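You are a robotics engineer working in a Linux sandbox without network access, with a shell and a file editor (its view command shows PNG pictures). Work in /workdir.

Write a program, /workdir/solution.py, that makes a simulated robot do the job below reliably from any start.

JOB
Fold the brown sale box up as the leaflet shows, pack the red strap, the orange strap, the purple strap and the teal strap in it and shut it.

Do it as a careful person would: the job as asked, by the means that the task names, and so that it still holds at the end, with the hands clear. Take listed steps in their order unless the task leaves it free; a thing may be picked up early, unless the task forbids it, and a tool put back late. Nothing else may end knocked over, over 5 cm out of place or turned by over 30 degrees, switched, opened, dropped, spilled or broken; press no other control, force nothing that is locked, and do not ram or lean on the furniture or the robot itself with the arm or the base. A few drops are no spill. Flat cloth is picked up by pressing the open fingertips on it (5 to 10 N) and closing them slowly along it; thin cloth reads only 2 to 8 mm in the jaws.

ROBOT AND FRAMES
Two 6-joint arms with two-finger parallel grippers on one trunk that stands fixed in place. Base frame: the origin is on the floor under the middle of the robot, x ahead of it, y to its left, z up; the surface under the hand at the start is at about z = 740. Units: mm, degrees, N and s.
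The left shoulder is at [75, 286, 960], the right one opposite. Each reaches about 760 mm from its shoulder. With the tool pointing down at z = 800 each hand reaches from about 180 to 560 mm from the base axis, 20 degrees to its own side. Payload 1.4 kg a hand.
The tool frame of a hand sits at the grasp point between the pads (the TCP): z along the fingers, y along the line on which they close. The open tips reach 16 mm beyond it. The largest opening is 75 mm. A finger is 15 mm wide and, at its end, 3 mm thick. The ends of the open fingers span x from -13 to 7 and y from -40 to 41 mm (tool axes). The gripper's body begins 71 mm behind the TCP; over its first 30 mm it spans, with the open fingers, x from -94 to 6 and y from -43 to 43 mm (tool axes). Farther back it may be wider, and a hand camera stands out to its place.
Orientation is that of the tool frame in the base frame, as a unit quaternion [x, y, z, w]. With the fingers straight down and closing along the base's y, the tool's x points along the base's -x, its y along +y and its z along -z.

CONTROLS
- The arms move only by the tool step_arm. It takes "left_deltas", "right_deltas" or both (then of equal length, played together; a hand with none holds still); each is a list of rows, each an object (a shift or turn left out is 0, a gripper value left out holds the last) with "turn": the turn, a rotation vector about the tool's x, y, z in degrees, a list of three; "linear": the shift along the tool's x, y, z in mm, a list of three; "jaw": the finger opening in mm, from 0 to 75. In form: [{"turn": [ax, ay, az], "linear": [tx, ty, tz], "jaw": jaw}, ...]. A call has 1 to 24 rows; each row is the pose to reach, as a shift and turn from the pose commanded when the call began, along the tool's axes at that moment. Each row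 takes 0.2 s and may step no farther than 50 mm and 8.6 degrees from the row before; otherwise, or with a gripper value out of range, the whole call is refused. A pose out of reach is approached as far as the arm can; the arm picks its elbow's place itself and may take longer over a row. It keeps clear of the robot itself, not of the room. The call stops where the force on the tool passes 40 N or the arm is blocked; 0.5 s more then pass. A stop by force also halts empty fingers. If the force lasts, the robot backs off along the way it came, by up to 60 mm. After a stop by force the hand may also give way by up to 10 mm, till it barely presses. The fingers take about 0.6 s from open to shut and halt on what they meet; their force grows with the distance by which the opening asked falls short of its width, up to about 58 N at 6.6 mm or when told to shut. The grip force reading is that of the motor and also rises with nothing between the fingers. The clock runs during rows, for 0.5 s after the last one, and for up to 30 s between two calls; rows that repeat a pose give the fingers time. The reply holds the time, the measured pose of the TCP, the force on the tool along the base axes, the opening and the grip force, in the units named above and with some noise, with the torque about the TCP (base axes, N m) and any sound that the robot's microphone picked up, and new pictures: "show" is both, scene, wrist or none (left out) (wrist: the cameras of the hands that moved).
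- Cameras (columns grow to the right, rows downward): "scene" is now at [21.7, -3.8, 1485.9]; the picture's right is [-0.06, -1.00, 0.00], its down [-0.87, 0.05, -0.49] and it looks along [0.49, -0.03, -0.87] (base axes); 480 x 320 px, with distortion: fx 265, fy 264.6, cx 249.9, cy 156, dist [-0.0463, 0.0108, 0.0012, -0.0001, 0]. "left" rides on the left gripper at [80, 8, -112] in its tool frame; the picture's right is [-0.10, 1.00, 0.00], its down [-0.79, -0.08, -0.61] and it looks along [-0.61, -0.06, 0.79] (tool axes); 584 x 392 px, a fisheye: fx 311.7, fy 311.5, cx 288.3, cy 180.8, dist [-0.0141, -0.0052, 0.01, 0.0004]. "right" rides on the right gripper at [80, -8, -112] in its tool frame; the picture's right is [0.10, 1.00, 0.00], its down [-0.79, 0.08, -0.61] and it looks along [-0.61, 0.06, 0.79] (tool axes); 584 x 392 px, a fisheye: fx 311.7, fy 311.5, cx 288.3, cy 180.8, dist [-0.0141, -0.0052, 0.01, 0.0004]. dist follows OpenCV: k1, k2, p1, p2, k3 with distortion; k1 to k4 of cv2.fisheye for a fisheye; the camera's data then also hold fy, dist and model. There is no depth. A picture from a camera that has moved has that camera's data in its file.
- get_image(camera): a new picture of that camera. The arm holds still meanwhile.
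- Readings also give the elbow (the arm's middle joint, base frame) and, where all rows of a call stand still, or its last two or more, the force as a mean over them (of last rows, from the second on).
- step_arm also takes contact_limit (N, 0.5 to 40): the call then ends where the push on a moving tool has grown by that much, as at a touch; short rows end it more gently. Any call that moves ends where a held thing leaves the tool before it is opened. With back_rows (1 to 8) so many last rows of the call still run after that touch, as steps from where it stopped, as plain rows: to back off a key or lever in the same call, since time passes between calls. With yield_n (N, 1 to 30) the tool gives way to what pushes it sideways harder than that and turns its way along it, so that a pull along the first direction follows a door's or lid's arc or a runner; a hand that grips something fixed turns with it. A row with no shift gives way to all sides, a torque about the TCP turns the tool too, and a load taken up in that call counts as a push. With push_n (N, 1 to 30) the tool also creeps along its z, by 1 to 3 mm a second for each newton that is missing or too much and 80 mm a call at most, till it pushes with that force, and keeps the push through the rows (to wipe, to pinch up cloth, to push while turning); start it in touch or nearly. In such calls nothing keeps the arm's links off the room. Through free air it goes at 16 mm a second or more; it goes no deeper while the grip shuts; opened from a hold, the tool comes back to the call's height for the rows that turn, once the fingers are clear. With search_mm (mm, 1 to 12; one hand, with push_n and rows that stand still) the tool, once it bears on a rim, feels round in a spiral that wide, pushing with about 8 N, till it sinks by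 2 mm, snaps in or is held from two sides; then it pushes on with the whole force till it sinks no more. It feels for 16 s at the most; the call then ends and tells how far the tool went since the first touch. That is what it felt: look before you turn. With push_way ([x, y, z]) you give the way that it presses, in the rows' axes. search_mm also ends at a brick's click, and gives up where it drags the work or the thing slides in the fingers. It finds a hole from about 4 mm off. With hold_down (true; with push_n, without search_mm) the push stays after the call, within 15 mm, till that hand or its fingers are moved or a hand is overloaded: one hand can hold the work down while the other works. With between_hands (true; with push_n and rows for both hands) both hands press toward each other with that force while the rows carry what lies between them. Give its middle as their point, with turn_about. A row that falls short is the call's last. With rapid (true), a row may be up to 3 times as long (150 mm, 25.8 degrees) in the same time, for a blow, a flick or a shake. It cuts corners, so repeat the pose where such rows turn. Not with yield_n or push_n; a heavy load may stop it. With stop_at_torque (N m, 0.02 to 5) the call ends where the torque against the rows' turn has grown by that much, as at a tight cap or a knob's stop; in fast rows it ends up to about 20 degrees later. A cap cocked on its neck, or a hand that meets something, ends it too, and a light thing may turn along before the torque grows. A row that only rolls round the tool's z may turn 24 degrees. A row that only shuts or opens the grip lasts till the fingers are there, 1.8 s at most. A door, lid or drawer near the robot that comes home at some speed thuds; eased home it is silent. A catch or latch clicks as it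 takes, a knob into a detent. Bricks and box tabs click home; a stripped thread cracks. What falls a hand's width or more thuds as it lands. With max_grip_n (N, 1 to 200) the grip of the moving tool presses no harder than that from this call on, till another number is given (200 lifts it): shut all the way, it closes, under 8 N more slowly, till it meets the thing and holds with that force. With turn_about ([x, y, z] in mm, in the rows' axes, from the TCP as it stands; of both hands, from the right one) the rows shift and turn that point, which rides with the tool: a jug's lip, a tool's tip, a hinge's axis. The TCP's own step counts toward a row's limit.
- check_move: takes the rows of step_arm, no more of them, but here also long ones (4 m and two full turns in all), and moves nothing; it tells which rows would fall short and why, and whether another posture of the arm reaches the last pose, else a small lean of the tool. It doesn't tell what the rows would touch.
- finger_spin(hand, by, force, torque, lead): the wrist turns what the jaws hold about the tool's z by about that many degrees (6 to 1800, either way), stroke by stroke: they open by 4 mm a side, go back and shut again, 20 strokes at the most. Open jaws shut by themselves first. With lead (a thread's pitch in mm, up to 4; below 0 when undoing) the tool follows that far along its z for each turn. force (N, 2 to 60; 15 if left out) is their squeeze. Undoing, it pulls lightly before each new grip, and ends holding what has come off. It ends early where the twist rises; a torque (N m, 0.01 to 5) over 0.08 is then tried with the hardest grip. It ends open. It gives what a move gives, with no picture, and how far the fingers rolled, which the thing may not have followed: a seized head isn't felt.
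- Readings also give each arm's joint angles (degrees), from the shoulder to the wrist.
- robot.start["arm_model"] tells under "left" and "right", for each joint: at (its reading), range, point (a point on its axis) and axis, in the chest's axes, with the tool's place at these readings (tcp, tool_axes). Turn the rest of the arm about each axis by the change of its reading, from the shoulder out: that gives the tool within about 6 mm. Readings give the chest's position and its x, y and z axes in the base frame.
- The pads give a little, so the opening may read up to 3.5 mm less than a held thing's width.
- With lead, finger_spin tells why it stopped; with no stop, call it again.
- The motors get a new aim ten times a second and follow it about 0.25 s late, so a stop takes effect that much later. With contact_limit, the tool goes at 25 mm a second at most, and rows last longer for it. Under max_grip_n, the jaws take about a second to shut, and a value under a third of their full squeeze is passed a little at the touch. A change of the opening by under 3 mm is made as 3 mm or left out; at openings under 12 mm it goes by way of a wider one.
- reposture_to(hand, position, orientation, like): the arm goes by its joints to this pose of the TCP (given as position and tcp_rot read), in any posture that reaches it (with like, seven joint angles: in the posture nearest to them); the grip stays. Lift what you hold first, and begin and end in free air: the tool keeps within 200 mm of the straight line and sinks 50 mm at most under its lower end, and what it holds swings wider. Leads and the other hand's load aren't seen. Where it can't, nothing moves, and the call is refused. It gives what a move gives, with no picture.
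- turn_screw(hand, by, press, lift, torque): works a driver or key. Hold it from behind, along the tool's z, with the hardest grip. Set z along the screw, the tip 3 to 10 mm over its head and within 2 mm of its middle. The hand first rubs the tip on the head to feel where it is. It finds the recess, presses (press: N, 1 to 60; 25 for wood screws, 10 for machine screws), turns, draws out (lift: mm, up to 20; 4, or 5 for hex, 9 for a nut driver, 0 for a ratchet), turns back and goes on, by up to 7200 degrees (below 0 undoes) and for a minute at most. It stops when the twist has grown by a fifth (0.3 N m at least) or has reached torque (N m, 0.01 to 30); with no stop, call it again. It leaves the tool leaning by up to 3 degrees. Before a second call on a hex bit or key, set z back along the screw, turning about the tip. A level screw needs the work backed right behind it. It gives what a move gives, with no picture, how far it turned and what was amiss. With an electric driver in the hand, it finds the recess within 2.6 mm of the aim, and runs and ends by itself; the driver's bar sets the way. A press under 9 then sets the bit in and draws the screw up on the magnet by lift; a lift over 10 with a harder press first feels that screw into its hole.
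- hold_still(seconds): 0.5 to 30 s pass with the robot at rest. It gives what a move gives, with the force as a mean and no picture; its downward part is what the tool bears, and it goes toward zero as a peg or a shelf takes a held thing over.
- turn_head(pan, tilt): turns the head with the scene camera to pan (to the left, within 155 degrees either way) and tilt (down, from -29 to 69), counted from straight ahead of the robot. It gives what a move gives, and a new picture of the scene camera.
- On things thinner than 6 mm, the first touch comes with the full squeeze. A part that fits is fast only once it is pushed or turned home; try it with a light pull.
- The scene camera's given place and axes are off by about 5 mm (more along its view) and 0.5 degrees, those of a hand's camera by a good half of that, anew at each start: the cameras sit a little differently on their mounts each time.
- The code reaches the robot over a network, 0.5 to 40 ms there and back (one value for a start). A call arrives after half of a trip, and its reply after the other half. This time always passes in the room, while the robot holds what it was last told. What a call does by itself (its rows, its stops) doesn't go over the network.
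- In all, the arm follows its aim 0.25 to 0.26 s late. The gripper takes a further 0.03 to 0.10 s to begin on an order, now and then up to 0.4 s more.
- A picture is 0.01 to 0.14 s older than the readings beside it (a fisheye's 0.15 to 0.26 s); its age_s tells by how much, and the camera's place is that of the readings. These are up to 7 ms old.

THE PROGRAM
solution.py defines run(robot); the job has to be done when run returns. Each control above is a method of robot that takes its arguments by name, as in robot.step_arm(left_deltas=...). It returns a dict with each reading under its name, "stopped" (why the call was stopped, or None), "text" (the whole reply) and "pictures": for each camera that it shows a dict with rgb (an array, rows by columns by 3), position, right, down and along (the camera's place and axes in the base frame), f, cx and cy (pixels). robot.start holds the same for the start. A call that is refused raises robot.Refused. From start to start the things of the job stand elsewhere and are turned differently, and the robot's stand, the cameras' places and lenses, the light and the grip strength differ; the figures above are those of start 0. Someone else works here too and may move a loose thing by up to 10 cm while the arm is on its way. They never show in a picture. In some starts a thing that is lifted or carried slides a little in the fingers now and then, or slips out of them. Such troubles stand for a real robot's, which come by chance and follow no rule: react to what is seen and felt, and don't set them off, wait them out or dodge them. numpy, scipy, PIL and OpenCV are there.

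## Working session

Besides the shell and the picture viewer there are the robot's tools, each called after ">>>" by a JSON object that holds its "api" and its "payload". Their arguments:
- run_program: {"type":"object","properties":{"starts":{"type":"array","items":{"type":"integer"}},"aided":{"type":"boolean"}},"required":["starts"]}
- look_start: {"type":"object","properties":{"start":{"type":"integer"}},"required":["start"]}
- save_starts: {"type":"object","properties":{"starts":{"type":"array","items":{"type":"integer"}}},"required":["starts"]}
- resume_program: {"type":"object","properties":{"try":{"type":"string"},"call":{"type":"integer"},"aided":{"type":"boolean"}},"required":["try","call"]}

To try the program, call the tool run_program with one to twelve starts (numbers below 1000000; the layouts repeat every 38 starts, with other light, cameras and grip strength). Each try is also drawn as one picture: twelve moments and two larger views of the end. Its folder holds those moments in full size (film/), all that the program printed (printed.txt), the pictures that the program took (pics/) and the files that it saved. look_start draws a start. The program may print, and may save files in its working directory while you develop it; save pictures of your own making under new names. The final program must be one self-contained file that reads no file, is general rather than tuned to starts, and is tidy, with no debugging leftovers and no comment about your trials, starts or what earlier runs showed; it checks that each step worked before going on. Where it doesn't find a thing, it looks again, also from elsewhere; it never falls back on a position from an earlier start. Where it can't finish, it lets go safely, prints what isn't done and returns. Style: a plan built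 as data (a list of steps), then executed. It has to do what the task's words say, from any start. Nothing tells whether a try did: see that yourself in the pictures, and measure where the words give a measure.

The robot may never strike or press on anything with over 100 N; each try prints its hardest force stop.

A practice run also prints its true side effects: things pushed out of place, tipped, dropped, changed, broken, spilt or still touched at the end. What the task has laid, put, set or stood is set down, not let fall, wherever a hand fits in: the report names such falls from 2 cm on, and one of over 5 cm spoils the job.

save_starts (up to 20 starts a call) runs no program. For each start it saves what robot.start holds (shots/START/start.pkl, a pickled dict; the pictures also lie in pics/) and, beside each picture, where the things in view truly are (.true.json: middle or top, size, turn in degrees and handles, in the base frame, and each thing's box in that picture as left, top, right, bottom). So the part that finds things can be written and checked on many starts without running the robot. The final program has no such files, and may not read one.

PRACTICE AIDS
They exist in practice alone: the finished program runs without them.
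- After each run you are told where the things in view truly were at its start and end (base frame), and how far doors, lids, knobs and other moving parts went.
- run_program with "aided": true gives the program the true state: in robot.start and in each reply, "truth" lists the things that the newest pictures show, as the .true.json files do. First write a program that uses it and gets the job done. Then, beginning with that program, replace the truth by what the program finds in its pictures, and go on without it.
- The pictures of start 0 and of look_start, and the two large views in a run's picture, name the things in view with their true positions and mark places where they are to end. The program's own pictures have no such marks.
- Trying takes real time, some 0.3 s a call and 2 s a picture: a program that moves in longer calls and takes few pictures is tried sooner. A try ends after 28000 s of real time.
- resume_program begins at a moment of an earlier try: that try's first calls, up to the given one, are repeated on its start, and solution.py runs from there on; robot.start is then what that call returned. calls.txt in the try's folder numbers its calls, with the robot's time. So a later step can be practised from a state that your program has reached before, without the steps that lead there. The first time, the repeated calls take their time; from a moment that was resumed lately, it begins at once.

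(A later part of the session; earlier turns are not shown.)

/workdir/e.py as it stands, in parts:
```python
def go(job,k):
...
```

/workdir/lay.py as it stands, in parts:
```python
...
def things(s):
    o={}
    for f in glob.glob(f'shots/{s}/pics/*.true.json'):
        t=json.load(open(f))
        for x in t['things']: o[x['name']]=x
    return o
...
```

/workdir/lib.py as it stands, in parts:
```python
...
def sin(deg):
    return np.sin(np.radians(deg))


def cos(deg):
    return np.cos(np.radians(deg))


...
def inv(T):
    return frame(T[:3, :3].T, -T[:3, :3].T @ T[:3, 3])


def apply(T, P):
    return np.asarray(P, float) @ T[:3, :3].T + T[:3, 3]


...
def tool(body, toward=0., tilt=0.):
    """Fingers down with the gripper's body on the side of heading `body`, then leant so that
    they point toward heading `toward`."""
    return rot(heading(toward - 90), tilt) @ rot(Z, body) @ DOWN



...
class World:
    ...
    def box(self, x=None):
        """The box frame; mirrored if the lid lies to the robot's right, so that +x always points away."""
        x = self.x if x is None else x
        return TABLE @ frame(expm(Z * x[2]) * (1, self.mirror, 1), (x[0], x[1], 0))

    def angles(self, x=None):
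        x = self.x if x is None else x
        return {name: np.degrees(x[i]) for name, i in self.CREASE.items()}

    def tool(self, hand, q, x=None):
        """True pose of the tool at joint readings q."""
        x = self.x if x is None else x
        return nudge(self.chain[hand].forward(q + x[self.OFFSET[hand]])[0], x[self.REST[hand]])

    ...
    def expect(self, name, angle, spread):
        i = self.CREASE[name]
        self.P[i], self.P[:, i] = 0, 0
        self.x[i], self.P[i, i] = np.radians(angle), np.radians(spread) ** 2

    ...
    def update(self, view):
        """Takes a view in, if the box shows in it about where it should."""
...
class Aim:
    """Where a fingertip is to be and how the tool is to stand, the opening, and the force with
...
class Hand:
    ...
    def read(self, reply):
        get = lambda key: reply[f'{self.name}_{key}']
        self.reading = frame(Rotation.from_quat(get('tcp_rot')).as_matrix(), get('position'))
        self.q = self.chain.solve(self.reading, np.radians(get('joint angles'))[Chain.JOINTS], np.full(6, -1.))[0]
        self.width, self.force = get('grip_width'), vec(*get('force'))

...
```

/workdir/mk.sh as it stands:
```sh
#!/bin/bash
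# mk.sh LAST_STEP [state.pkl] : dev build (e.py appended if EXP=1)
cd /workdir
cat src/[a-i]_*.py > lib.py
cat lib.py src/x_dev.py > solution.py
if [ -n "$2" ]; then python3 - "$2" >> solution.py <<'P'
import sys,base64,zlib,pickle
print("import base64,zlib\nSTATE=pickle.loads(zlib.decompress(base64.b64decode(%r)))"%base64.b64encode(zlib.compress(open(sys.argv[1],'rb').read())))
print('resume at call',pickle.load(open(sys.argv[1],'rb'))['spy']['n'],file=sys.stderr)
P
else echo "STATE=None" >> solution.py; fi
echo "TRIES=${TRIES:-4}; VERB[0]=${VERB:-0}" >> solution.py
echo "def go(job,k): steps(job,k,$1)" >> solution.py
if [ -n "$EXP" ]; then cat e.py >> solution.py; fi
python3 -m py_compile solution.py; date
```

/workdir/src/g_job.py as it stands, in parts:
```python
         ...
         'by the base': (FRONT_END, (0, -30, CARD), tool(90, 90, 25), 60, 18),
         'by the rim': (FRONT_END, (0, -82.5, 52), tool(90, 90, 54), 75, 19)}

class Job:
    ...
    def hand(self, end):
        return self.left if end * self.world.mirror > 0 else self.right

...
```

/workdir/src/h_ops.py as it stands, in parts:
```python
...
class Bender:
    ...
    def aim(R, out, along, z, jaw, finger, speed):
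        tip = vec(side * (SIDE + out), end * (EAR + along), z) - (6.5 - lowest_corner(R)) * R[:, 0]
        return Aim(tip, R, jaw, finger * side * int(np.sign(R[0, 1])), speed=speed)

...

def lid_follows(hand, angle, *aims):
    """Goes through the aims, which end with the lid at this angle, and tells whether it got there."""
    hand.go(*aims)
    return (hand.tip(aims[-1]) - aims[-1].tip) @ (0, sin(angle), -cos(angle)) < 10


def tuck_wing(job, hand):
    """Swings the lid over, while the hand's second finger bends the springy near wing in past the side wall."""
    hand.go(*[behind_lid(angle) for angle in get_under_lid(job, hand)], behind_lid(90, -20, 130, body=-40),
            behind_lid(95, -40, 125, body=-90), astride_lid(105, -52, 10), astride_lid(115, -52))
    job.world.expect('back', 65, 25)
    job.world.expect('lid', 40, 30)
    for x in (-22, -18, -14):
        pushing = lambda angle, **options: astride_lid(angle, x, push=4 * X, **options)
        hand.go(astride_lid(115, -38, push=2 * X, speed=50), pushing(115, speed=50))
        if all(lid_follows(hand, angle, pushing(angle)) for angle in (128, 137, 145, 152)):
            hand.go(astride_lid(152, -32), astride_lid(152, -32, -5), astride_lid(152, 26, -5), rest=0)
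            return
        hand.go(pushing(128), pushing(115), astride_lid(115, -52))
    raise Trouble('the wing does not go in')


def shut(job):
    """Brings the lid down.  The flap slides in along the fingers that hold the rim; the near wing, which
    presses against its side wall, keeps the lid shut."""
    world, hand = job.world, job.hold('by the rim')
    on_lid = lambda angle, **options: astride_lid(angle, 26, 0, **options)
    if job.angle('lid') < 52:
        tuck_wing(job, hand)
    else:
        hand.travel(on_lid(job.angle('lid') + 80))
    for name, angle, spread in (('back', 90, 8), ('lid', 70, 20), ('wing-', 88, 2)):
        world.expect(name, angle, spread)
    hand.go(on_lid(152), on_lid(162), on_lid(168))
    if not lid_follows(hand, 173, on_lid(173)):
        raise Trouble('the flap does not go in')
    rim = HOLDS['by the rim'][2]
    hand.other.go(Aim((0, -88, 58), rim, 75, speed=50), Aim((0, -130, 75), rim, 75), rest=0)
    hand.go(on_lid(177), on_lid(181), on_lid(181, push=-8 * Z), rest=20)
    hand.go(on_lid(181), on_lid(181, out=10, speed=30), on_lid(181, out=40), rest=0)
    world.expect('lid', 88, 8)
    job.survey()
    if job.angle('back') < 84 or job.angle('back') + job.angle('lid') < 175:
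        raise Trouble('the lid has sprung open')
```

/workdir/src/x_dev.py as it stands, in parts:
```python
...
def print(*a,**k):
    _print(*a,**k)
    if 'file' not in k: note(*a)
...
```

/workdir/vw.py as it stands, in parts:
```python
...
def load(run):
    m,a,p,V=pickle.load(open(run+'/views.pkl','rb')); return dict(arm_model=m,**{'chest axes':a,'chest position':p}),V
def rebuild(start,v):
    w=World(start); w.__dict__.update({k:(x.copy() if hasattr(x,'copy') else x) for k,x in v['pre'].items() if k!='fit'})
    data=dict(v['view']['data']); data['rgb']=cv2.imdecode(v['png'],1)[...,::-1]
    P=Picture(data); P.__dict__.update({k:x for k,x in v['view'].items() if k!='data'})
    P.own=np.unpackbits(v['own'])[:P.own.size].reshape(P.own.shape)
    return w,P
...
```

```bash
cd /workdir && cat vw.py; cat dbg.py | head -40; cat src/d_view.py
```

```text
"""vw.py RUN VIEW [scale]: overlay of the estimated outline (after update) on a logged view"""
import sys,pickle,importlib.util,cv2,numpy as np
import os; os.system('cat /workdir/src/[a-i]_*.py > /workdir/lib.py')
from lib import *
def load(run):
    m,a,p,V=pickle.load(open(run+'/views.pkl','rb')); return dict(arm_model=m,**{'chest axes':a,'chest position':p}),V
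def rebuild(start,v):
    w=World(start); w.__dict__.update({k:(x.copy() if hasattr(x,'copy') else x) for k,x in v['pre'].items() if k!='fit'})
    data=dict(v['view']['data']); data['rgb']=cv2.imdecode(v['png'],1)[...,::-1]
    P=Picture(data); P.__dict__.update({k:x for k,x in v['view'].items() if k!='data'})
    P.own=np.unpackbits(v['own'])[:P.own.size].reshape(P.own.shape)
    return w,P
def draw(w,P,x,s=2):
    im=cv2.resize(np.uint8(P.rgb[...,::-1]),None,fx=s,fy=s,interpolation=cv2.INTER_CUBIC)
    m,_,px,n,bare=w.outline(P,x,NAMES)
    for p,b in zip(px,bare): cv2.circle(im,tuple(int(c) for c in (p+.5)*s),1,(0,255,0) if b else (255,0,255),-1)
    return im
if __name__=='__main__':
    start,V=load(sys.argv[1]); ims=[]
    for k in sys.argv[2].split(','):
        v=V[int(k)]; w,P=rebuild(start,v); x=v['x'].copy()
        if len(sys.argv)>3:
            for n,a in v['ang'].items(): x[w.CREASE[n]]=np.radians(a)
        ims.append(draw(w,P,x,2 if ',' not in sys.argv[2] else 1.2))
    H=max(i.shape[0] for i in ims); ims=[np.pad(i,((0,H-i.shape[0]),(0,0),(0,0))) for i in ims]
    cv2.imwrite('v/o.png',np.hstack(ims))
import sys; from vw import *
start,V=load(sys.argv[1]); v=V[int(sys.argv[2])]; w,P=rebuild(start,v); w.update(P)
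s=2; im=cv2.resize(np.uint8(P.rgb[...,::-1]),None,fx=s,fy=s,interpolation=cv2.INTER_CUBIC)
m,_,px,n,bare=w.outline(P,w.x,NAMES); px,n=px[bare],n[bare]
miss,found,inview=P.card_edges(px,n,np.full(len(px),3.))
for p,nn,d,f,i in zip(px,n,miss,found,inview):
    if f: cv2.line(im,tuple(int(c) for c in (p+.5)*s),tuple(int(c) for c in (p+.5+nn*d*4)*s),(0,255,0) if abs(d)<1.5 else (0,0,255),1)
    elif i: cv2.circle(im,tuple(int(c) for c in (p+.5)*s),2,(255,0,0),-1)
cv2.imwrite('v/o.png',im)

# Hue, how far it may be off, least saturation and least brightness, once greys are made neutral.
COLOURS = {'card': (35, 8, .2, .15), 'red': (1, 12, .42, .2), 'orange': (21, 7.5, .5, .35),
           'purple': (263, 20, .3, .2), 'teal': (180, 16, .3, .2)}


class Picture:
    """One camera picture with its lens."""

    def __init__(self, data, hand=None):
        self.data, self.rgb, self.hand = data, np.asarray(data['rgb'], np.float32), hand and hand.name
        axes = np.array([data['right'], data['down'], data['along']], float).T
        self.pose = frame(expm(logm(axes)), data['position'])
        self.own = np.zeros(self.rgb.shape[:2], np.uint8)
        if hand:
            self.q, self.jaw, self.on_tool = hand.q, hand.width, inv(hand.reading) @ self.pose
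            finger = vec((7, 0, 16), (7, 3, 16), (-5, 0, 16), (7, 30, -55), (-45, 0, -55), (7, 30, -72), (7, 0, -72))
            body = [(x, y, z) for x in (8, -30) for y in (-60, -30, 0, 30, 60) for z in (-63, -120)]
            for part in [body] + [(finger + Y * self.jaw / 2) * (1, side, 1) for side in (-1, 1)]:
                pixels = self.project(apply(inv(self.on_tool), part)).astype(np.int32)
                cv2.fillConvexPoly(self.own, cv2.convexHull(pixels), 1)
            self.own = cv2.dilate(self.own, np.ones((9, 9)))
        smooth = cv2.GaussianBlur(self.rgb, (0, 0), .7)
        self.light = smooth.mean(2)
        self.brown = (smooth[..., 0] - smooth[..., 2]) / (self.light + 10)
        grey = (np.ptp(smooth, axis=2) < .3 * smooth.max(2)) & (self.light > .3 * np.percentile(self.light, 95))
        self.hsv = cv2.cvtColor(smooth / np.median(smooth[grey], 0), cv2.COLOR_RGB2HSV)

    def mask(self, colour):
        hue, within, saturation, value = COLOURS[colour]
        return np.float32((np.abs(wrap(self.hsv[..., 0] - hue)) < within) & (self.hsv[..., 1] > saturation)
                          & (self.hsv[..., 2] > value))

    def project(self, P):
        """Pixels of points given in the camera's own axes."""
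        c, k = self.data, self.data['dist']
        x, y, z = np.moveaxis(P, -1, 0)
        if c['model'] == 'fisheye':
            r = np.hypot(x, y) + 1e-9
            t = np.arctan2(r, z)
            scale = t * np.polyval([k[3], k[2], k[1], k[0], 1], t * t) / r
            u, v = x * scale, y * scale
        else:
            a, b = x / np.maximum(z, 1), y / np.maximum(z, 1)
            r2 = np.minimum(a * a + b * b, 2.5)
            scale = np.polyval([k[4], k[1], k[0], 1], r2)
            u = a * scale + 2 * k[2] * a * b + k[3] * (r2 + 2 * a * a)
            v = b * scale + k[2] * (r2 + 2 * b * b) + 2 * k[3] * a * b
        return np.stack([c['cx'] + c['f'] * u, c['cy'] + c['fy'] * v], -1)

    def sample(self, layer, uv, outside=np.nan):
        return map_coordinates(layer, [uv[..., 1], uv[..., 0]], order=1, cval=outside)

    def finger_end(self, guess):
        """Pixel of the dark fingertip that stands out upward near the guess, or None."""
        u, v = np.round(guess).astype(int)
        patch = self.rgb[v - 22:v + 34, u - 30:u + 31].mean(2)
        dark, clear = np.percentile(patch[-8:], 10), np.median(patch[:8])
        if clear < 1.5 * dark:
            return None
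        _, labels = cv2.connectedComponents((patch < .65 * dark + .35 * clear).astype(np.uint8))
        finger = labels == labels[-3, patch[-3].argmin()]
        top = np.flatnonzero(finger.any(1))[0]
        if not 4 < top < 44:
            return None
        middle = int(np.flatnonzero(finger[top + 2]).mean())
        if not 8 < middle < 52:
            return None
        end = patch[top - 4:top + 7, middle - 8:middle + 9]
        dark, clear = np.sort(end[-2:].ravel())[:4].mean(), np.median(end[:2])
        cover = np.clip(1.4 * (clear - end) / (clear - dark) - .2, 0, 1)
        row = np.interp(3, np.maximum.accumulate(cover.sum(1)), np.arange(11))
        band = cover[int(row) + 1:int(row) + 4].sum(0)
        if not 9 < band.sum() < 27:
            return None
        return vec(u - 38 + middle + band @ np.arange(17) / band.sum(), v - 26 + top + row)

    def card_edges(self, pixels, normals, reach):
        """Looks along each normal for the step from card to background.  Returns how far off it
        lies, where one was found, and where neither the frame nor a gripper is in the way."""
        far = np.ceil(reach.max(initial=3))
        steps = np.arange(-far - 4, far + 4.1, .5)
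        lines = pixels[:, None] + normals[:, None] * steps[:, None]
        brown, light = self.sample(self.brown, lines), self.sample(self.light, lines)
        drop = brown[:, 4:-12] - brown[:, 12:-4]
        usable = np.isfinite(drop) & (np.abs(steps[8:-8]) <= reach[:, None])
        drop = np.where(usable, drop, -1)
        rows, best = np.arange(len(pixels)), (drop - .002 * np.abs(steps[8:-8])).argmax(1)
        around = rows[:, None], best[:, None] + np.arange(17)
        edge, step = (brown * (light + 10))[around], brown[around][:, :3].mean(1) - brown[around][:, -3:].mean(1)
        inside, outside = edge[:, :3].mean(1), edge[:, -3:].mean(1)
        part = np.clip((edge[:, 2:-2] - outside[:, None]) / (inside - outside + 1e-9)[:, None], 0, 1).sum(1)
        miss = steps[best + 2] + .5 * (part - .5)
        free = self.sample(self.own, pixels, 1) == 0
        found = free & (drop[rows, best] > .2) & (step > .2) & (inside > 1.4 * outside)
        card = np.median(light[rows, best][found]) if found.any() else 100
        middle = len(steps) // 2
        return miss, found, found | free & (light[:, middle - 8:middle + 9].min(1) > .55 * card)

    def edge_strength(self, pixels, normals, bare):
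        """From 0 to 1, how clearly an edge of card shows at each pixel: by colour against the bare
        background, by shade against other card.  NaN where the frame or a gripper is in the way."""
        lines = pixels[:, None] + normals[:, None] * vec(-3.5, -1.5, 1.5, 3.5)[:, None]
        brown, light = self.sample(self.brown, lines), np.log(self.sample(self.light, lines) + 5)
        colour, shade = brown[:, :2] - brown[:, :1:-1], np.abs(light[:, :2] - light[:, :1:-1])
        strength = np.clip(np.where(bare[:, None], colour / .3, shade / .25), 0, 1).mean(1)
        gripper = (self.sample(self.hsv[..., 2], lines) < .45) & (brown < .3)
        hidden = (self.sample(self.own, pixels, 1) > 0) | gripper[:, 0] | gripper[:, -1] & ~bare
        return np.where(hidden, np.nan, strength)
```

```bash
cd /workdir && cat > t7.py <<'P'
from vw import *
np.set_printoptions(precision=1,suppress=True,linewidth=200)
for run,ks in (('runs/103_start1',(6,7,8)),('runs/105_start1',(0,2))):
    start,V=load(run)
    for k in ks:
        v=V[k]; w,P=rebuild(start,v)
        tip=lambda x: apply(inv(w.box(x))@w.tool(P.hand,P.q,x),(6.4,0,16))
        pre=tip(w.x); x0=w.x.copy(); P0=w.P.copy()
        print(run,k,P.hand,'pre',pre,'post',tip(v['x']),{n:(round(a),round(v['ang'][n])) for n,a in w.angles(v['x']).items() if abs(a-v['ang'][n])>1.5})
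        for n,a in v['ang'].items(): w.expect(n,a,.2)
        w.update(P); print('   with true angles',tip(w.x))
P
python3 t7.py; python3 dbg.py runs/105_start1 0
```

```text
runs/103_start1 6 right pre [-37.  -33.   69.7] post [-37.5 -34.9  69.9] {'top': (90, 94), 'inner': (90, 85)}
   with true angles [-37.6 -34.7  70.4]
runs/103_start1 7 right pre [-34.1 -33.6  72.8] post [-34.3 -33.3  72.4] {'top': (90, 94), 'inner': (90, 85), 'back ear+': (90, 88)}
   with true angles [-34.3 -33.2  72.8]
runs/103_start1 8 right pre [ -0.6 -84.4 121.4] post [  0.7 -83.8 122.5] {'top': (90, 94), 'inner': (90, 85), 'back ear+': (90, 88)}
   with true angles [  1.1 -83.6 123.9]
runs/105_start1 0 right pre [ -2.2 -83.4 121.4] post [ -0.2 -83.2 122.5] {'top': (90, 94), 'inner': (90, 85), 'back ear+': (90, 88)}
   with true angles [  0.1 -83.  123.8]
runs/105_start1 2 right pre [ -1.7 -82.8 121.3] post [ -0.3 -83.4 120.9] {'top': (90, 95), 'inner': (90, 84), 'back ear+': (90, 88)}
   with true angles [ -0.  -83.1 121.9]
```

View /workdir/v/o.png

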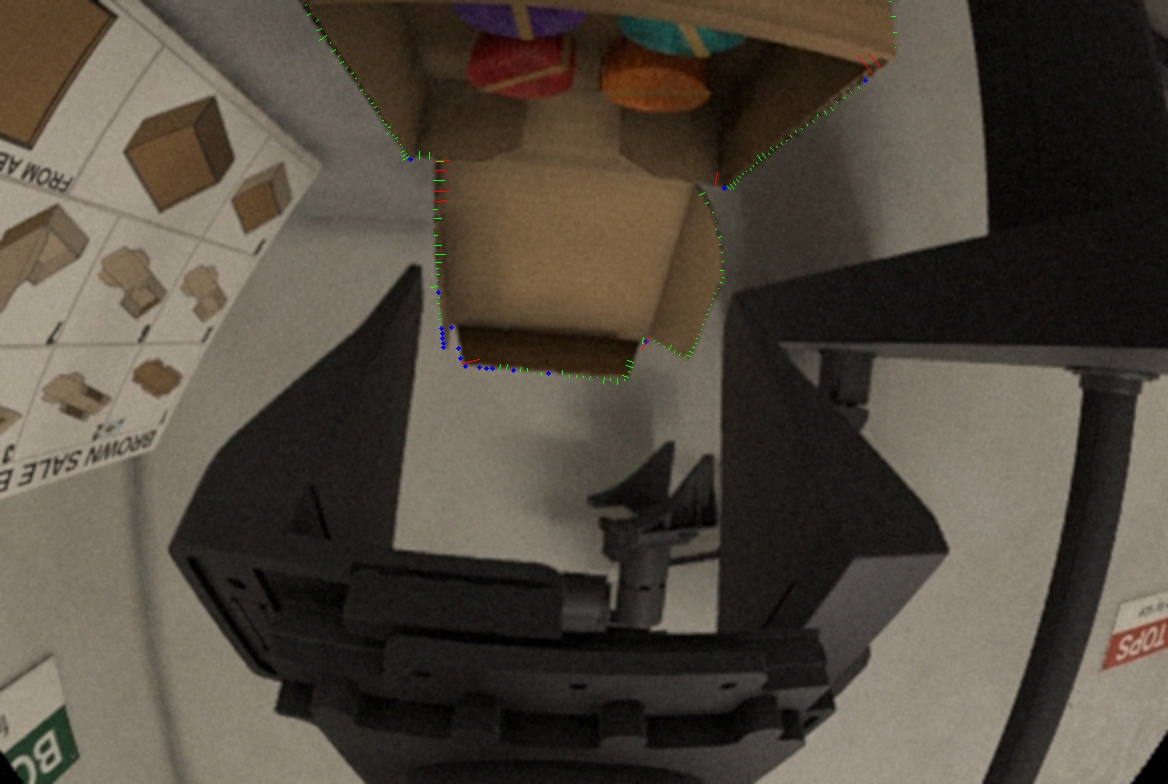

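```bash
cd /workdir && python3 - <<'P'
s=open('src/g_job.py').read()
s=s.replace("(0, -82.5, 52), tool(90, 90, 54), 75, 19)","(0, -85, 52), tool(90, 90, 48), 75, 18)")
open('src/g_job.py','w').write(s)
s=open('src/h_ops.py').read()
old=s[s.index("def lid_follows("):s.index("def tuck_wing(")]
new='''def lid_lags(hand, angle, aim):
    """Goes to an aim that puts the lid at this angle; returns how far short of that the lid has stopped."""
    hand.go(aim)
    return (hand.tip(aim) - aim.tip) @ (0, sin(angle), -cos(angle))


'''
s=s.replace(old,new).replace("all(lid_follows(hand, angle, pushing(angle)) for","all(lid_lags(hand, angle, pushing(angle)) < 10 for")
s=s.replace("if not lid_follows(hand, 173, on_lid(173)):","if lid_lags(hand, 173, on_lid(173)) > 19:")
s=s.replace("Aim((0, -88, 58), rim, 75, speed=50), Aim((0, -130, 75), rim, 75), rest=0)","Aim((0, -86, 54), rim, 75, speed=30), Aim((0, -93, 56), rim, 75, speed=15),\n                  Aim((0, -130, 75), rim, 75), rest=0)")
open('src/h_ops.py','w').write(s)
P
./mk.sh 21; python3 - <<'P'
from lay import things
for s in range(38):
    b=things(s)['brown sale box']; print(s,[int(v) for v in b['centre'][:2]],int(b['yaw']),end=' | ')
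P
```

```text
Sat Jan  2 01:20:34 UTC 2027
0 [386, -28] 14 | 1 [390, -96] 1 | 2 [443, -54] -27 | 3 [320, -61] 20 | 4 [377, -51] -4 | 5 [366, -29] 8 | 6 [388, -1] -32 | 7 [454, -69] 15 | 8 [349, -1] 18 | 9 [515, -182] -11 | 10 [486, -52] -178 | 11 [486, -75] 37 | 12 [493, -55] 12 | 13 [345, -121] 8 | 14 [473, 5] 22 | 15 [439, -37] 1 | 16 [417, -38] -13 | 17 [501, 134] -164 | 18 [433, 29] 28 | 19 [386, -86] -3 | 20 [457, -46] -20 | 21 [485, -72] 31 | 22 [503, 11] 7 | 23 [454, 123] -37 | 24 [487, 45] -11 | 25 [427, -27] -18 | 26 [469, 10] 47 | 27 [437, -143] 26 | 28 [429, -83] -9 | 29 [331, 83] -16 | 30 [505, -55] 6 | 31 [485, -100] -1 | 32 [410, -61] -5 | 33 [490, 85] 17 | 34 [436, 66] 36 | 35 [359, -207] -24 | 36 [417, -153] 19 | 37 [364, -117] 6 | 
```

>>> {"api": "run_program", "payload": {"starts": [0,10,9,23], "aided": true}}

```text
start 0: the program ran to its end; ended at 1202 s after 555 calls; force stops 0; side effects: none; picture: runs/106_start0/film.png
truly, at the start (base frame, mm): brown sale box middle [386.0, -28.0, 741.0], turned 14.0 degrees; red strap middle [459.0, 346.0, 750.0], turned 171.0 degrees; brown sale box inside top [386.0, -26.0, 743.0], turned 14.0 degrees; orange strap middle [588.0, 158.0, 750.0], turned -93.0 degrees; purple strap middle [448.0, -421.0, 750.0], turned -174.0 degrees; teal strap middle [543.0, -419.0, 750.0], turned -169.0 degrees; brown sale box left front ear middle [311.0, -163.0, 741.0], turned to -0.0 degrees (shut 90.0, open 0.0); brown sale box inner wall middle [427.0, -189.0, 741.0], turned to 0.0 degrees (shut 90.0, open 0.0); brown sale box wall top middle [420.0, -162.0, 741.0], turned to -0.0 degrees (shut 90.0, open 0.0); brown sale box front wall middle [414.0, -135.0, 741.0], turned to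 -0.0 degrees (shut 90.0, open 0.0); brown sale box left back ear middle [256.0, 54.0, 741.0], turned to 0.0 degrees (shut 90.0, open 0.0); brown sale box back wall middle [359.0, 80.0, 741.0], turned to -0.0 degrees (shut 90.0, open 0.0); brown sale box left lid wing middle [239.0, 162.0, 741.0], turned to 0.0 degrees (shut 90.0, open 0.0); brown sale box left side middle [283.0, -54.0, 741.0], turned to 0.0 degrees (shut 90.0, open 0.0); brown sale box lid middle [333.0, 183.0, 741.0], turned to 0.0 degrees (shut 90.0, open 0.0); brown sale box right front ear middle [517.0, -110.0, 741.0], turned to -0.0 degrees (shut 90.0, open 0.0)
truly, at the end (base frame, mm): brown sale box middle [406.0, -112.0, 741.0], turned 3.0 degrees; red strap middle [429.0, -77.0, 753.0], turned 122.0 degrees; brown sale box inside top [406.0, -110.0, 743.0], turned 3.0 degrees; orange strap middle [372.0, -83.0, 753.0], turned -122.0 degrees; teal strap middle [375.0, -144.0, 753.0], turned -111.0 degrees; brown sale box left front ear middle [358.0, -198.0, 766.0], turned to 89.6 degrees (shut 90.0, open 0.0); brown sale box wall top middle [411.0, -195.0, 790.0], turned to 91.0 degrees (shut 90.0, open 0.0); brown sale box front wall middle [411.0, -198.0, 766.0], turned to 89.4 degrees (shut 90.0, open 0.0); brown sale box inner wall middle [410.0, -191.0, 766.0], turned to 88.2 degrees (shut 90.0, open 0.0); brown sale box left side middle [324.0, -116.0, 766.0], turned to 89.6 degrees (shut 90.0, open 0.0); brown sale box left lid wing middle [328.0, -114.0, 768.0], turned to 87.8 degrees (shut 90.0, open 0.0); brown sale box lid middle [406.0, -107.0, 787.0], turned to 92.1 degrees (shut 90.0, open 0.0); blue cable middle [369.0, -605.0, 743.0]; brown sale box left back ear middle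 [347.0, -33.0, 766.0], turned to 92.7 degrees (shut 90.0, open 0.0); brown sale box right lid wing middle [481.0, -105.0, 768.0], turned to 94.0 degrees (shut 90.0, open 0.0); brown sale box right side middle [488.0, -107.0, 766.0], turned to 89.5 degrees (shut 90.0, open 0.0)
truly, parts that move: brown sale box left front ear turns from 90 (shut) to 0 (open) degrees: -0 at the start, -37.2 to 164.9 on the way, 89.6 at the end; brown sale box inner wall turns from 90 (shut) to 0 (open) degrees: 0 at the start, -1.3 to 103.7 on the way, 88.2 at the end; brown sale box wall top turns from 90 (shut) to 0 (open) degrees: -0 at the start, -0 to 97.3 on the way, 91 at the end; brown sale box front wall turns from 90 (shut) to 0 (open) degrees: -0 at the start, -0.1 to 90.5 on the way, 89.4 at the end; brown sale box left back ear turns from 90 (shut) to 0 (open) degrees: 0 at the start, -37.6 to 172 on the way, 92.7 at the end; brown sale box back wall turns from 90 (shut) to 0 (open) degrees: -0 at the start, -0.1 to 38.4 on the way, 37.4 at the end; brown sale box left lid wing turns from 90 (shut) to 0 (open) degrees: 0 at the start, 0 to 98.3 on the way, 87.8 at the end; brown sale box left side turns from 90 (shut) to 0 (open) degrees: 0 at the start, 0 to 151.6 on the way, 89.6 at the end
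Trouble in "pack the teal strap": the teal strap is not in the fingers

start 10: the program ran to its end; ended at 1007 s after 472 calls; force stops 1, the hardest at 40 N; side effects: sale box is still touched; picture: runs/106_start10/film.png
truly, at the start (base frame, mm): brown sale box middle [486.0, -52.0, 741.0], turned -178.0 degrees; red strap middle [370.0, 278.0, 750.0], turned -118.0 degrees; brown sale box inside top [486.0, -54.0, 743.0], turned -178.0 degrees; orange strap middle [595.0, 251.0, 750.0], turned 139.0 degrees; purple strap middle [395.0, -474.0, 750.0], turned 54.0 degrees; teal strap middle [559.0, -474.0, 750.0], turned -100.0 degrees; brown sale box right lid wing middle [396.0, -275.0, 741.0], turned to 0.0 degrees (shut 90.0, open 0.0); brown sale box right back ear middle [383.0, -165.0, 741.0], turned to 0.0 degrees (shut 90.0, open 0.0); brown sale box right front ear middle [377.0, 58.0, 741.0], turned to -0.0 degrees (shut 90.0, open 0.0); brown sale box right side middle [380.0, -55.0, 741.0], turned to 0.0 degrees (shut 90.0, open 0.0); brown sale box lid middle [492.0, -269.0, 741.0], turned to 0.0 degrees (shut 90.0, open 0.0); brown sale box back wall middle [489.0, -163.0, 741.0], turned to -0.0 degrees (shut 90.0, open 0.0); brown sale box front wall middle [483.0, 59.0, 741.0], turned to -0.0 degrees (shut 90.0, open 0.0); brown sale box wall top middle [482.0, 87.0, 741.0], turned to -0.0 degrees (shut 90.0, open 0.0); brown sale box lid flap middle [495.0, -370.0, 741.0], turned to 0.0 degrees (shut 90.0, open 0.0); brown sale box inner wall middle [481.0, 115.0, 741.0], turned to 0.0 degrees (shut 90.0, open 0.0)
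truly, at the end (base frame, mm): brown sale box middle [418.0, 97.0, 741.0], turned -177.0 degrees; red strap middle [509.0, 338.0, 750.0], turned -111.0 degrees; brown sale box inside top [418.0, 96.0, 743.0], turned -177.0 degrees; orange strap middle [595.0, 251.0, 750.0], turned 139.0 degrees; purple strap middle [395.0, -474.0, 750.0], turned 54.0 degrees; teal strap middle [559.0, -474.0, 750.0], turned -100.0 degrees; brown sale box right back ear middle [368.0, 13.0, 766.0], turned to 93.2 degrees (shut 90.0, open 0.0); brown sale box left back ear middle [478.0, 16.0, 767.0], turned to 87.2 degrees (shut 90.0, open 0.0); brown sale box back wall middle [424.0, -14.0, 741.0], turned to 0.0 degrees (shut 90.0, open 0.0); brown sale box right side middle [337.0, 93.0, 766.0], turned to 89.6 degrees (shut 90.0, open 0.0); brown sale box left side middle [501.0, 102.0, 766.0], turned to 86.8 degrees (shut 90.0, open 0.0); brown sale box right front ear middle [362.0, 178.0, 766.0], turned to 89.0 degrees (shut 90.0, open 0.0); brown sale box left front ear middle [468.0, 182.0, 768.0], turned to 92.1 degrees (shut 90.0, open 0.0); brown sale box front wall middle [413.0, 209.0, 742.0], turned to 0.1 degrees (shut 90.0, open 0.0); brown sale box wall top middle [411.0, 236.0, 742.0], turned to 12.7 degrees (shut 90.0, open 0.0); brown sale box lid middle [429.0, -120.0, 741.0], turned to -0.0 degrees (shut 90.0, open 0.0)
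truly, parts that move: brown sale box right lid wing turns from 90 (shut) to 0 (open) degrees: 0 at the start, 0 to 0.1 on the way, 0.1 at the end; brown sale box right back ear turns from 90 (shut) to 0 (open) degrees: 0 at the start, -39.5 to 172 on the way, 93.2 at the end; brown sale box right front ear turns from 90 (shut) to 0 (open) degrees: -0 at the start, -39.1 to 165.9 on the way, 89 at the end; brown sale box right side turns from 90 (shut) to 0 (open) degrees: 0 at the start, 0 to 152.3 on the way, 89.6 at the end; brown sale box lid turns from 90 (shut) to 0 (open) degrees: 0 at the start, 0 to 1.1 on the way, -0 at the end; brown sale box back wall turns from 90 (shut) to 0 (open) degrees: -0 at the start, -0.1 to 0.7 on the way, 0 at the end; brown sale box front wall turns from 90 (shut) to 0 (open) degrees: -0 at the start, -0.1 to 0.1 on the way, 0.1 at the end; brown sale box wall top turns from 90 (shut) to 0 (open) degrees: -0 at the start, -0 to 34.5 on the way, 12.7 at the end
Trouble in "fold the far side up": stopped in row 3 (left hand): the force on the tool passed its limit at 40 N (the readings are from after the stop); the commanded pose is now the measured one
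Trouble in "turn the far front ear in": the front ear+ panel does not show
Trouble in "turn the far front ear in": the front ear+ panel does not show
Trouble in "roll the front wall over the ears and lock it": stopped in row 4 (left hand): the arm was blocked; the commanded pose is now the measured one
Trouble in "roll the front wall over the ears and lock it": stopped in row 4 (left hand): the arm was blocked; the commanded pose is now the measured one
Trouble in "roll the front wall over the ears and lock it": the inner wall does not go down
Trouble in "roll the front wall over the ears and lock it": left hand out of reach, approached as far as the arm can: row 1 (row 1: the arm would meet the other arm; short by 3.0 mm and 1.0 degrees)
FAILED 12 roll the front wall over the ears and lock it

start 9: the program ran to its end; ended at 840 s after 405 calls; force stops 1, the hardest at 40 N; side effects: luggage orange is still touched; picture: runs/106_start9/film.png
truly, at the start (base frame, mm): brown sale box middle [515.0, -182.0, 741.0], turned -11.0 degrees; red strap middle [350.0, 180.0, 750.0], turned 168.0 degrees; brown sale box inside top [515.0, -181.0, 743.0], turned -11.0 degrees; orange strap middle [381.0, 287.0, 750.0], turned 139.0 degrees; purple strap middle [374.0, -441.0, 750.0], turned 92.0 degrees; teal strap middle [610.0, -456.0, 750.0], turned -132.0 degrees; brown sale box left back ear middle [431.0, -54.0, 741.0], turned to 0.0 degrees (shut 90.0, open 0.0); brown sale box left lid wing middle [462.0, 52.0, 741.0], turned to 0.0 degrees (shut 90.0, open 0.0); brown sale box left side middle [410.0, -162.0, 741.0], turned to 0.0 degrees (shut 90.0, open 0.0); brown sale box lid middle [556.0, 31.0, 741.0], turned to 0.0 degrees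 (shut 90.0, open 0.0); brown sale box back wall middle [536.0, -73.0, 741.0], turned to -0.0 degrees (shut 90.0, open 0.0); blue cable middle [419.0, -655.0, 743.0]; brown sale box lid flap middle [575.0, 131.0, 741.0], turned to 0.0 degrees (shut 90.0, open 0.0); brown sale box left front ear middle [390.0, -273.0, 741.0], turned to -0.0 degrees (shut 90.0, open 0.0); red cable middle [417.0, -744.0, 743.0]; brown sale box inner wall middle [484.0, -346.0, 741.0], turned to 0.0 degrees (shut 90.0, open 0.0)
truly, at the end (base frame, mm): brown sale box middle [396.0, -97.0, 741.0], turned 0.0 degrees; red strap middle [467.0, 321.0, 750.0], turned -167.0 degrees; brown sale box inside top [396.0, -96.0, 743.0], turned 0.0 degrees; orange strap middle [382.0, 268.0, 750.0], turned 136.0 degrees; purple strap middle [363.0, -393.0, 750.0], turned 101.0 degrees; teal strap middle [514.0, -423.0, 750.0], turned -133.0 degrees; brown sale box lid flap middle [398.0, 221.0, 742.0], turned to 0.0 degrees (shut 90.0, open 0.0); brown sale box lid middle [398.0, 120.0, 741.0], turned to -0.0 degrees (shut 90.0, open 0.0); brown sale box right lid wing middle [494.0, 122.0, 742.0], turned to 0.2 degrees (shut 90.0, open 0.0); brown sale box left lid wing middle [302.0, 124.0, 742.0], turned to 0.1 degrees (shut 90.0, open 0.0); brown sale box back wall middle [397.0, 14.0, 741.0], turned to -0.0 degrees (shut 90.0, open 0.0); brown sale box right back ear middle [451.0, -13.0, 766.0], turned to 86.4 degrees (shut 90.0, open 0.0); brown sale box left back ear middle [343.0, -16.0, 766.0], turned to 93.8 degrees (shut 90.0, open 0.0); brown sale box wall top middle [396.0, -181.0, 791.0], turned to 88.2 degrees (shut 90.0, open 0.0); brown sale box front wall middle [396.0, -184.0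, 766.0], turned to 89.4 degrees (shut 90.0, open 0.0); brown sale box inner wall middle [396.0, -177.0, 767.0], turned to 91.0 degrees (shut 90.0, open 0.0)
truly, parts that move: brown sale box left back ear turns from 90 (shut) to 0 (open) degrees: 0 at the start, -38.6 to 172 on the way, 93.8 at the end; brown sale box left lid wing turns from 90 (shut) to 0 (open) degrees: 0 at the start, 0 to 0.2 on the way, 0.1 at the end; brown sale box left side turns from 90 (shut) to 0 (open) degrees: 0 at the start, 0 to 151.9 on the way, 89.8 at the end; brown sale box lid turns from 90 (shut) to 0 (open) degrees: 0 at the start, 0 to 0.6 on the way, -0 at the end; brown sale box back wall turns from 90 (shut) to 0 (open) degrees: -0 at the start, -0.2 to 0.7 on the way, -0 at the end; brown sale box lid flap turns from 90 (shut) to 0 (open) degrees: 0 at the start, 0 to 0 on the way, 0 at the end; brown sale box left front ear turns from 90 (shut) to 0 (open) degrees: -0 at the start, -38.2 to 171.9 on the way, 89.6 at the end; brown sale box inner wall turns from 90 (shut) to 0 (open) degrees: 0 at the start, -1.1 to 109.6 on the way, 91 at the end
Trouble in "fold the far side up": stopped in row 3 (right hand): the force on the tool passed its limit at 40 N (the readings are from after the stop); the commanded pose is now the measured one
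Trouble in "crease the flap": the fingertip does not bear on the card
Trouble in "crease the flap": the fingertip does not bear on the card
Trouble in "crease the flap": the fingertip does not bear on the card
Trouble in "crease the flap": the fingertip does not bear on the card
FAILED 13 crease the flap

start 23: the program ran to its end; ended at 876 s after 422 calls; force stops 0; side effects: sale box lid is still touched; picture: runs/106_start23/film.png
truly, at the start (base frame, mm): brown sale box middle [454.0, 123.0, 741.0], turned -37.0 degrees; red strap middle [352.0, 371.0, 750.0], turned 55.0 degrees; brown sale box inside top [455.0, 124.0, 743.0], turned -37.0 degrees; orange strap middle [461.0, 497.0, 750.0], turned -4.0 degrees; purple strap middle [516.0, -174.0, 750.0], turned 142.0 degrees; teal strap middle [620.0, -283.0, 750.0], turned -39.0 degrees; brown sale box left back ear middle [436.0, 275.0, 741.0], turned to 0.0 degrees (shut 90.0, open 0.0); brown sale box left side middle [369.0, 187.0, 741.0], turned to 0.0 degrees (shut 90.0, open 0.0); blue cable middle [420.0, -505.0, 743.0]; brown sale box left lid wing middle [509.0, 357.0, 741.0], turned to 0.0 degrees (shut 90.0, open 0.0); brown sale box back wall middle [521.0, 212.0, 741.0], turned to -0.0 degrees (shut 90.0, open 0.0); brown sale box left front ear middle [302.0, 96.0, 741.0], turned to -0.0 degrees (shut 90.0, open 0.0); red cable middle [417.0, -594.0, 743.0]; brown sale box lid middle [584.0, 297.0, 741.0], turned to 0.0 degrees (shut 90.0, open 0.0); blue plug middle [515.0, -482.0, 747.0], turned -90.0 degrees; blue plug middle [521.0, -527.0, 747.0], turned -90.0 degrees
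truly, at the end (base frame, mm): brown sale box middle [404.0, -105.0, 742.0], turned -3.0 degrees; red strap middle [380.0, 392.0, 750.0], turned 57.0 degrees; brown sale box inside top [404.0, -104.0, 743.0], turned -3.0 degrees; orange strap middle [461.0, 497.0, 750.0], turned -4.0 degrees; purple strap middle [534.0, -302.0, 750.0], turned 126.0 degrees; teal strap middle [535.0, -393.0, 750.0], turned -50.0 degrees; brown sale box right lid wing middle [512.0, 109.0, 746.0], turned to 14.2 degrees (shut 90.0, open 0.0); brown sale box lid middle [417.0, 112.0, 741.0], turned to 0.0 degrees (shut 90.0, open 0.0); brown sale box lid flap middle [422.0, 194.0, 761.0], turned to 86.1 degrees (shut 90.0, open 0.0); brown sale box back wall middle [411.0, 6.0, 742.0], turned to -0.0 degrees (shut 90.0, open 0.0); brown sale box right back ear middle [463.0, -27.0, 766.0], turned to 93.1 degrees (shut 90.0, open 0.0); brown sale box left lid wing middle [321.0, 120.0, 742.0], turned to 0.1 degrees (shut 90.0, open 0.0); brown sale box left back ear middle [355.0, -20.0, 766.0], turned to 92.3 degrees (shut 90.0, open 0.0); brown sale box right side middle [486.0, -110.0, 766.0], turned to 89.2 degrees (shut 90.0, open 0.0); brown sale box left side middle [323.0, -100.0, 766.0], turned to 89.2 degrees (shut 90.0, open 0.0); brown sale box wall top middle [400.0, -189.0, 791.0], turned to 90.2 degrees (shut 90.0, open 0.0)
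truly, parts that move: brown sale box left back ear turns from 90 (shut) to 0 (open) degrees: 0 at the start, -31.9 to 172 on the way, 92.3 at the end; brown sale box left side turns from 90 (shut) to 0 (open) degrees: 0 at the start, 0 to 150.3 on the way, 89.2 at the end; brown sale box left lid wing turns from 90 (shut) to 0 (open) degrees: 0 at the start, 0 to 0.1 on the way, 0.1 at the end; brown sale box back wall turns from 90 (shut) to 0 (open) degrees: -0 at the start, -0.1 to 0.2 on the way, -0 at the end; brown sale box left front ear turns from 90 (shut) to 0 (open) degrees: -0 at the start, -31.5 to 166.5 on the way, 89.6 at the end; brown sale box lid turns from 90 (shut) to 0 (open) degrees: 0 at the start, 0 to 0.1 on the way, 0 at the end; brown sale box front wall turns from 90 (shut) to 0 (open) degrees: -0 at the start, -0.1 to 90.5 on the way, 89.4 at the end; brown sale box right back ear turns from 90 (shut) to 0 (open) degrees: 0 at the start, -29.4 to 161.9 on the way, 93.1 at the end
Trouble in "crease the far wing": the fingertip does not bear on the card
Trouble in "crease the far wing": the fingertip does not bear on the card
Trouble in "crease the far wing": the fingertip does not bear on the card
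Trouble in "crease the far wing": the fingertip does not bear on the card
FAILED 14 crease the far wing
```

```bash
cd /workdir; cat > sh.sh <<'P'
#!/bin/bash
# sh.sh [RUN] [FIRST LAST]: condensed log
d=$(ls -d /workdir/runs/${1:-}* | tail -1)
awk -v a="${2:-0}" -v b="${3:-${2:-99}}" '/^== /{k=$2} k>=a&&k<=b' $d/log.txt | grep -E '==|[SFTIBLEW][+-]? -?[0-9?]|!!|Troub|FAIL|strap' | sed 's/box \[[^]]*\]//; s/\[ */[/g; s/  */ /g; s/\. / /g; s/\.\]/]/g' | cut -c1-150
P
cat > lg.sh <<'P'
#!/bin/bash
# lg.sh RUN FIRST [LAST] : log of these steps
awk -v a="$2" -v b="${3:-$2}" '/^== /{k=$2} k>=a&&k<=b' /workdir/runs/$1*/log.txt | sed 's/\[ */[/g; s/  */ /g; s/\. / /g; s/\.\]/]/g' | cut -c1-150
P
./lg.sh 106_start9 0 3 | head -70; ./lg.sh 106_start9 13 | head -12
```

```text
== 0 find the box and the straps | call 0 t0 
 v0 s 1.00 box [521.7 -179 -10.5] err [6.7 3 0.5] 
 strap red s [353.9 181.8] ([350.0, 180.0, 750.0], 0)
 strap orange s [384.6 289.5] ([381.0, 287.0, 750.0], 0)
 strap purple s None ([374.0, -441.0, 750.0], 0)
 strap purple l [304.5 -322 ] ([374.0, -441.0, 750.0], 0)
 strap teal s [618.1 -451.6] ([610.0, -456.0, 750.0], 0)
 v1 l 0.98 box [525.6 -190.8 -11.1] err [10.6 -8.8 -0.1] 
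 v2 l 0.98 box [524.7 -191.2 -11 ] err [9.7 -9.2 -0 ] 
 v3 l 1.00 box [524.7 -192.9 -10.8] err [9.7 -10.9 0.2] 
 v4 r 0.93 box [523.6 -191.8 -11 ] err [8.6 -9.8 0 ] 
 v5 r 0.99 box [520.9 -192.5 -11.3] err [5.9 -10.5 -0.3] 
 v6 r 0.96 box [519.8 -193.2 -11.5] err [4.8 -11.2 -0.5] 
== 1 move the straps out of the way | call 26 t47 edge 304.0 work [397 -90 0]
 strap red l [356.8 171.8] ([350.0, 180.0, 750.0], 0)
 strap red l [474.2 312.9] ([467.0, 321.0, 750.0], 0)
 strap purple r [370.6 -452.9] ([374.0, -441.0, 750.0], 0)
 strap purple r [371.7 -452.4] ([374.0, -441.0, 750.0], 0)
 strap purple r [362.5 -403 ] ([363.0, -393.0, 750.0], 0)
 strap teal r [615 -469.7] ([610.0, -456.0, 750.0], 0)
 strap teal r [517.8 -435.7] ([514.0, -423.0, 750.0], 0)
== 2 slide the blank within reach | call 73 t129 
 v7 r 0.95 box [519.2 -194.4 -11.4] err [4.2 -12.4 -0.4] 
 v8 l 0.92 box [519.3 -194.6 -11.6] err [4.3 -12.6 -0.6] 
 v9 r 0.94 box [400.7 -92.3 0.4] err [5.7 -11.3 -0.6] 
 v10 l 1.00 box [402.3 -92.4 0.7] err [7.3 -11.4 -0.3] 
== 3 fold the far side up | call 84 t150 
 v11 l 1.00 box [401 -96.4 0.4] err [6 -15.4 -0.6] 
 91 l d[-3.1 1.7 -0.8] F[-0 1 20] w75 g0 
 v12 r 0.98 box [400.9 -94.3 0.8] err [5.9 -13.3 -0.2] 
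 98 r d[-0.6 1.2 -1.3] F[-11 -2 24] w74 g0 
 99 r d[8.2 2.6 -2.6] F[-0 -0 20] w62 g14 
 100 r d[-2.2 -1.6 -2.8] F[4 0 16] w50 g6 S+ 54
 101 r d[3 -2.2 -0.1] F[-1 0 -1] w75 g0 S+ 24
 v13 r 0.98/0.98 box [400.8 -94.9 0.5] err [5.8 -12.9 -0.5] S+ 23(24) 
 !! stop 108 stopped in row 3 (right hand): the force on the tool passed its limit at 40 r [488.9, -112.6, 760.0] F[-0.4, 0.4, 0.3]
Trouble in "fold the far side up": stopped in row 3 (right hand): the force on the tool passed its limit at 40 N (the readings are from after the stop
 v14 s 0.96/0.97 box [401.1 -94.5 0.7] err [6.1 -12.5 -0.3] S+ 47(24) 
 v15 l 0.81 box [400.7 -96.8 0.5] err [5.7 -14.8 -0.5] | off: S+ 46(24)
 121 l d[-2.5 1.5 -0.8] F[-0 0 19] w75 g0 
 v16 r 0.97 box [408.3 -93.3 0.9] err [12.3 -11.3 -0.1] | off: S+ 41(24)
 131 r d[-1.4 1.3 -5.9] F[-0 0 24] w75 g0 
 132 r d[-0.9 2.1 -5.1] F[1 0 19] w68 g11 
 133 r d[14.9 1.6 6.2] F[4 -2 22] w27 g12 S+ 88
 !! stop 134 stopped in row 6 (right hand): the held thing left the tool; the commanded 
 137 r d[-1.4 0.9 -5.6] F[3 1 21] w14 g0 box-5+0+0° S+ 126
 138 r d[2.6 -2.6 -0.2] F[-1 -1 -1] w75 g0 box-5+0+0° S+ 70
 v17 r 0.97/0.99 box [404 -93.3 0.2] err [13 -11.3 -0.8] S+ 77(70) 
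 142 r d[0.4 -0.1 -0.3] F[6 0 5] w0 g45 FE+ -2 BE+ -2 S+ 137
 143 r d[-4.2 -0.9 -5.7] F[6 1 20] w0 g45 FE+ -19 BE+ -19 S+ 146
 144 r d[0.8 -1.6 2.8] F[1 1 1] w75 g0 FE+ -6 BE+ -6 S+ 82
 v18 r 0.98/0.97 box [399.2 -94.9 0.1] err [8.2 -11.9 -0.9] S+ 82(82) FE+ -6(-6) BE+ -5(-6) 
 148 r d[1.8 -1.8 2.2] F[9 1 6] w0 g38 FE+ -9 BE+ -9 S+ 140
 149 r d[-3 -2.2 -4.2] F[6 1 26] w0 g38 FE+ -28 BE+ -28 S+ 149
 150 r d[4.4 0.2 1.8] F[-1 0 0] w75 g0 FE+ -10 BE+ -11 S+ 86
 v19 r 1.00/1.00 box [398.4 -94.7 0.1] err [7.4 -11.7 -0.9] S+ 85(86) FE+ -10(-10) BE+ -10(-11) 
 154 r d[-0.1 -2.3 1.5] F[8 2 7] w0 g40 FE+ -16 BE+ -16 S+ 143
 155 r d[-6 -3.5 -7.4] F[3 -0 27] w0 g39 FE+ -35 BE+ -35 S+ 151
 156 r d[1.9 -1.4 0 ] F[-4 -1 1] w75 g0 FE+ -15 BE+ -15 S+ 88
 v20 r 0.98/1.00 box [397.9 -95.2 -0 ] err [7.9 -12.2 -1 ] S+ 88(88) FE+ -16(-15) BE+ -14(-15) 
== 13 crease the flap | call 363 t764 
 v50 l 0.98 box [397.5 -88.1 -1.7] err [1.5 -7.1 -0.7] 
 372 l d[-4.3 13.1 10.3] F[-1 -4 32] w74 g0 
Trouble in "crease the flap": the fingertip does not bear on the card
 v51 s 0.98/0.95 box [399.2 -95.5 -1.6] err [3.2 -11.5 -0.6] FL 1(0) 
 v52 l 0.93 box [397.3 -93.9 -1.8] err [1.3 -9.9 -0.8] 
 383 l d[-4.7 15.6 10.3] F[2 -4 32] w74 g0 
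Trouble in "crease the flap": the fingertip does not bear on the card
 v53 s 0.98/0.95 box [399.3 -99.8 -1.5] err [3.3 -11.8 -0.5] FL -3(0) 
 v54 l 0.91 box [397.9 -99.1 -1.7] err [1.9 -11.1 -0.7] 
 394 l d[-5.3 16.1 9.9] F[-1 -4 32] w74 g0 box+0-3+0° 
Trouble in "crease the flap": the fingertip does not bear on the card
```

```bash
cd /workdir && ./lg.sh 106_start23 13 14 | head -60
```

```text
== 13 crease the flap | call 322 t673 
 v48 l 0.94 box [397.4 -85.5 -1.9] err [-5.6 12.5 1.1] 
 328 l d[-2.1 4.9 -3.1] F[-0 -2 23] w75 g0 
 329 l d[-2 6.9 -3.1] F[1 1 22] w66 g13 box+0+3+0° 
 330 l d[1.4 -1.7 -1.1] F[-3 0 20] w45 g0 box+0+4+0° FL 15
 v49 l 1.00/0.88 box [398.5 -85.9 -1.9] err [-4.5 8.1 1.1] FL 2(15) 
 337 l d[-1.7 3.4 -4.6] F[3 -4 22] w75 g0 
 338 l d[-0.1 4.4 -3.5] F[2 -1 22] w70 g13 
 339 l d[1.7 2.2 -1.6] F[-1 2 20] w48 g0 FL 26
 v50 l 0.96/0.98 box [398.4 -87.3 -1.9] err [-4.6 8.7 1.1] FL 21(26) 
 349 l d[-1.2 2.9 -5 ] F[5 -2 22] w75 g0 
 350 l d[0.6 5.3 -3.6] F[0 1 20] w63 g11 FL 28
 351 l d[1.2 8.9 -2.2] F[-4 5 19] w36 g4 box+0-11+0° FL 73
 352 l d[1 0.3 -0.1] F[3 -0 -0] w75 g0 box+0-11+0° FL 36
 v51 l 0.98/0.99 box [397.4 -96.5 -2 ] err [-5.6 10.5 1 ] FL 35(36) 
 360 l d[2.9 -0.1 -4.4] F[3 -1 21] w75 g0 
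 361 l d[3.3 1.2 -4 ] F[-1 -1 20] w60 g3 FL 53
 362 l d[4.5 -1.7 -2.7] F[-3 2 19] w17 g0 FL 149
 363 l d[4.4 -1.8 -3 ] F[-1 3 19] w11 g0 FL 160
 364 l d[0.6 0.2 -1.4] F[2 -0 -1] w75 g0 FL 86
 v52 l 0.97/0.99 box [397.4 -94.6 -2 ] err [-5.6 11.4 1 ] FL 86(86) 
== 14 crease the far wing | call 365 t774 
 v53 l 0.78 box [400.9 -96.5 -2.5] err [-2.1 9.5 0.5] 
 372 l d[-1 0.5 -5.8] F[-1 -2 23] w74 g0 
 373 l d[5.9 -0.4 -6.1] F[3 -2 18] w62 g16 
 374 l d[-9.2 -0.5 -7.6] F[3 -1 22] w44 g0 W+ 14
 v54 l 0.96/0.98 box [400.7 -94.9 -2.3] err [-4.3 11.1 1.7] W+ 14(14) 
 384 l d[-1.4 -1.5 -8 ] F[4 -2 22] w75 g0 
Trouble in "crease the far wing": the fingertip does not bear on the card
 v55 s 0.97/0.97 box [401.3 -95.9 -2.3] err [-2.7 9.1 0.7] W+ 11(14) 
 v56 l 0.80 box [403.5 -96.6 -2.7] err [-0.5 8.4 0.3] 
 398 l d[0.4 -2.9 -7.9] F[0 -1 23] w75 g0 
Trouble in "crease the far wing": the fingertip does not bear on the card
 v57 s 0.96/0.96 box [401.7 -96 -2.3] err [-2.3 9 0.7] W+ 11(14) 
 v58 l 0.81 box [403.8 -97 -2.7] err [-0.2 8 0.3] 
 410 l d[-3.1 -1.2 -9.3] F[4 -3 24] w75 g0 
Trouble in "crease the far wing": the fingertip does not bear on the card
 v59 s 0.96/0.96 box [402.2 -96.2 -2.3] err [-1.8 8.8 0.7] W+ 12(14) 
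 v60 l 0.80 box [403.7 -96.9 -2.8] err [-0.3 8.1 0.2] 
 422 l d[-3.3 0.5 -9.1] F[2 -2 22] w75 g0 
Trouble in "crease the far wing": the fingertip does not bear on the card
FAILED 14 crease the far wing
```

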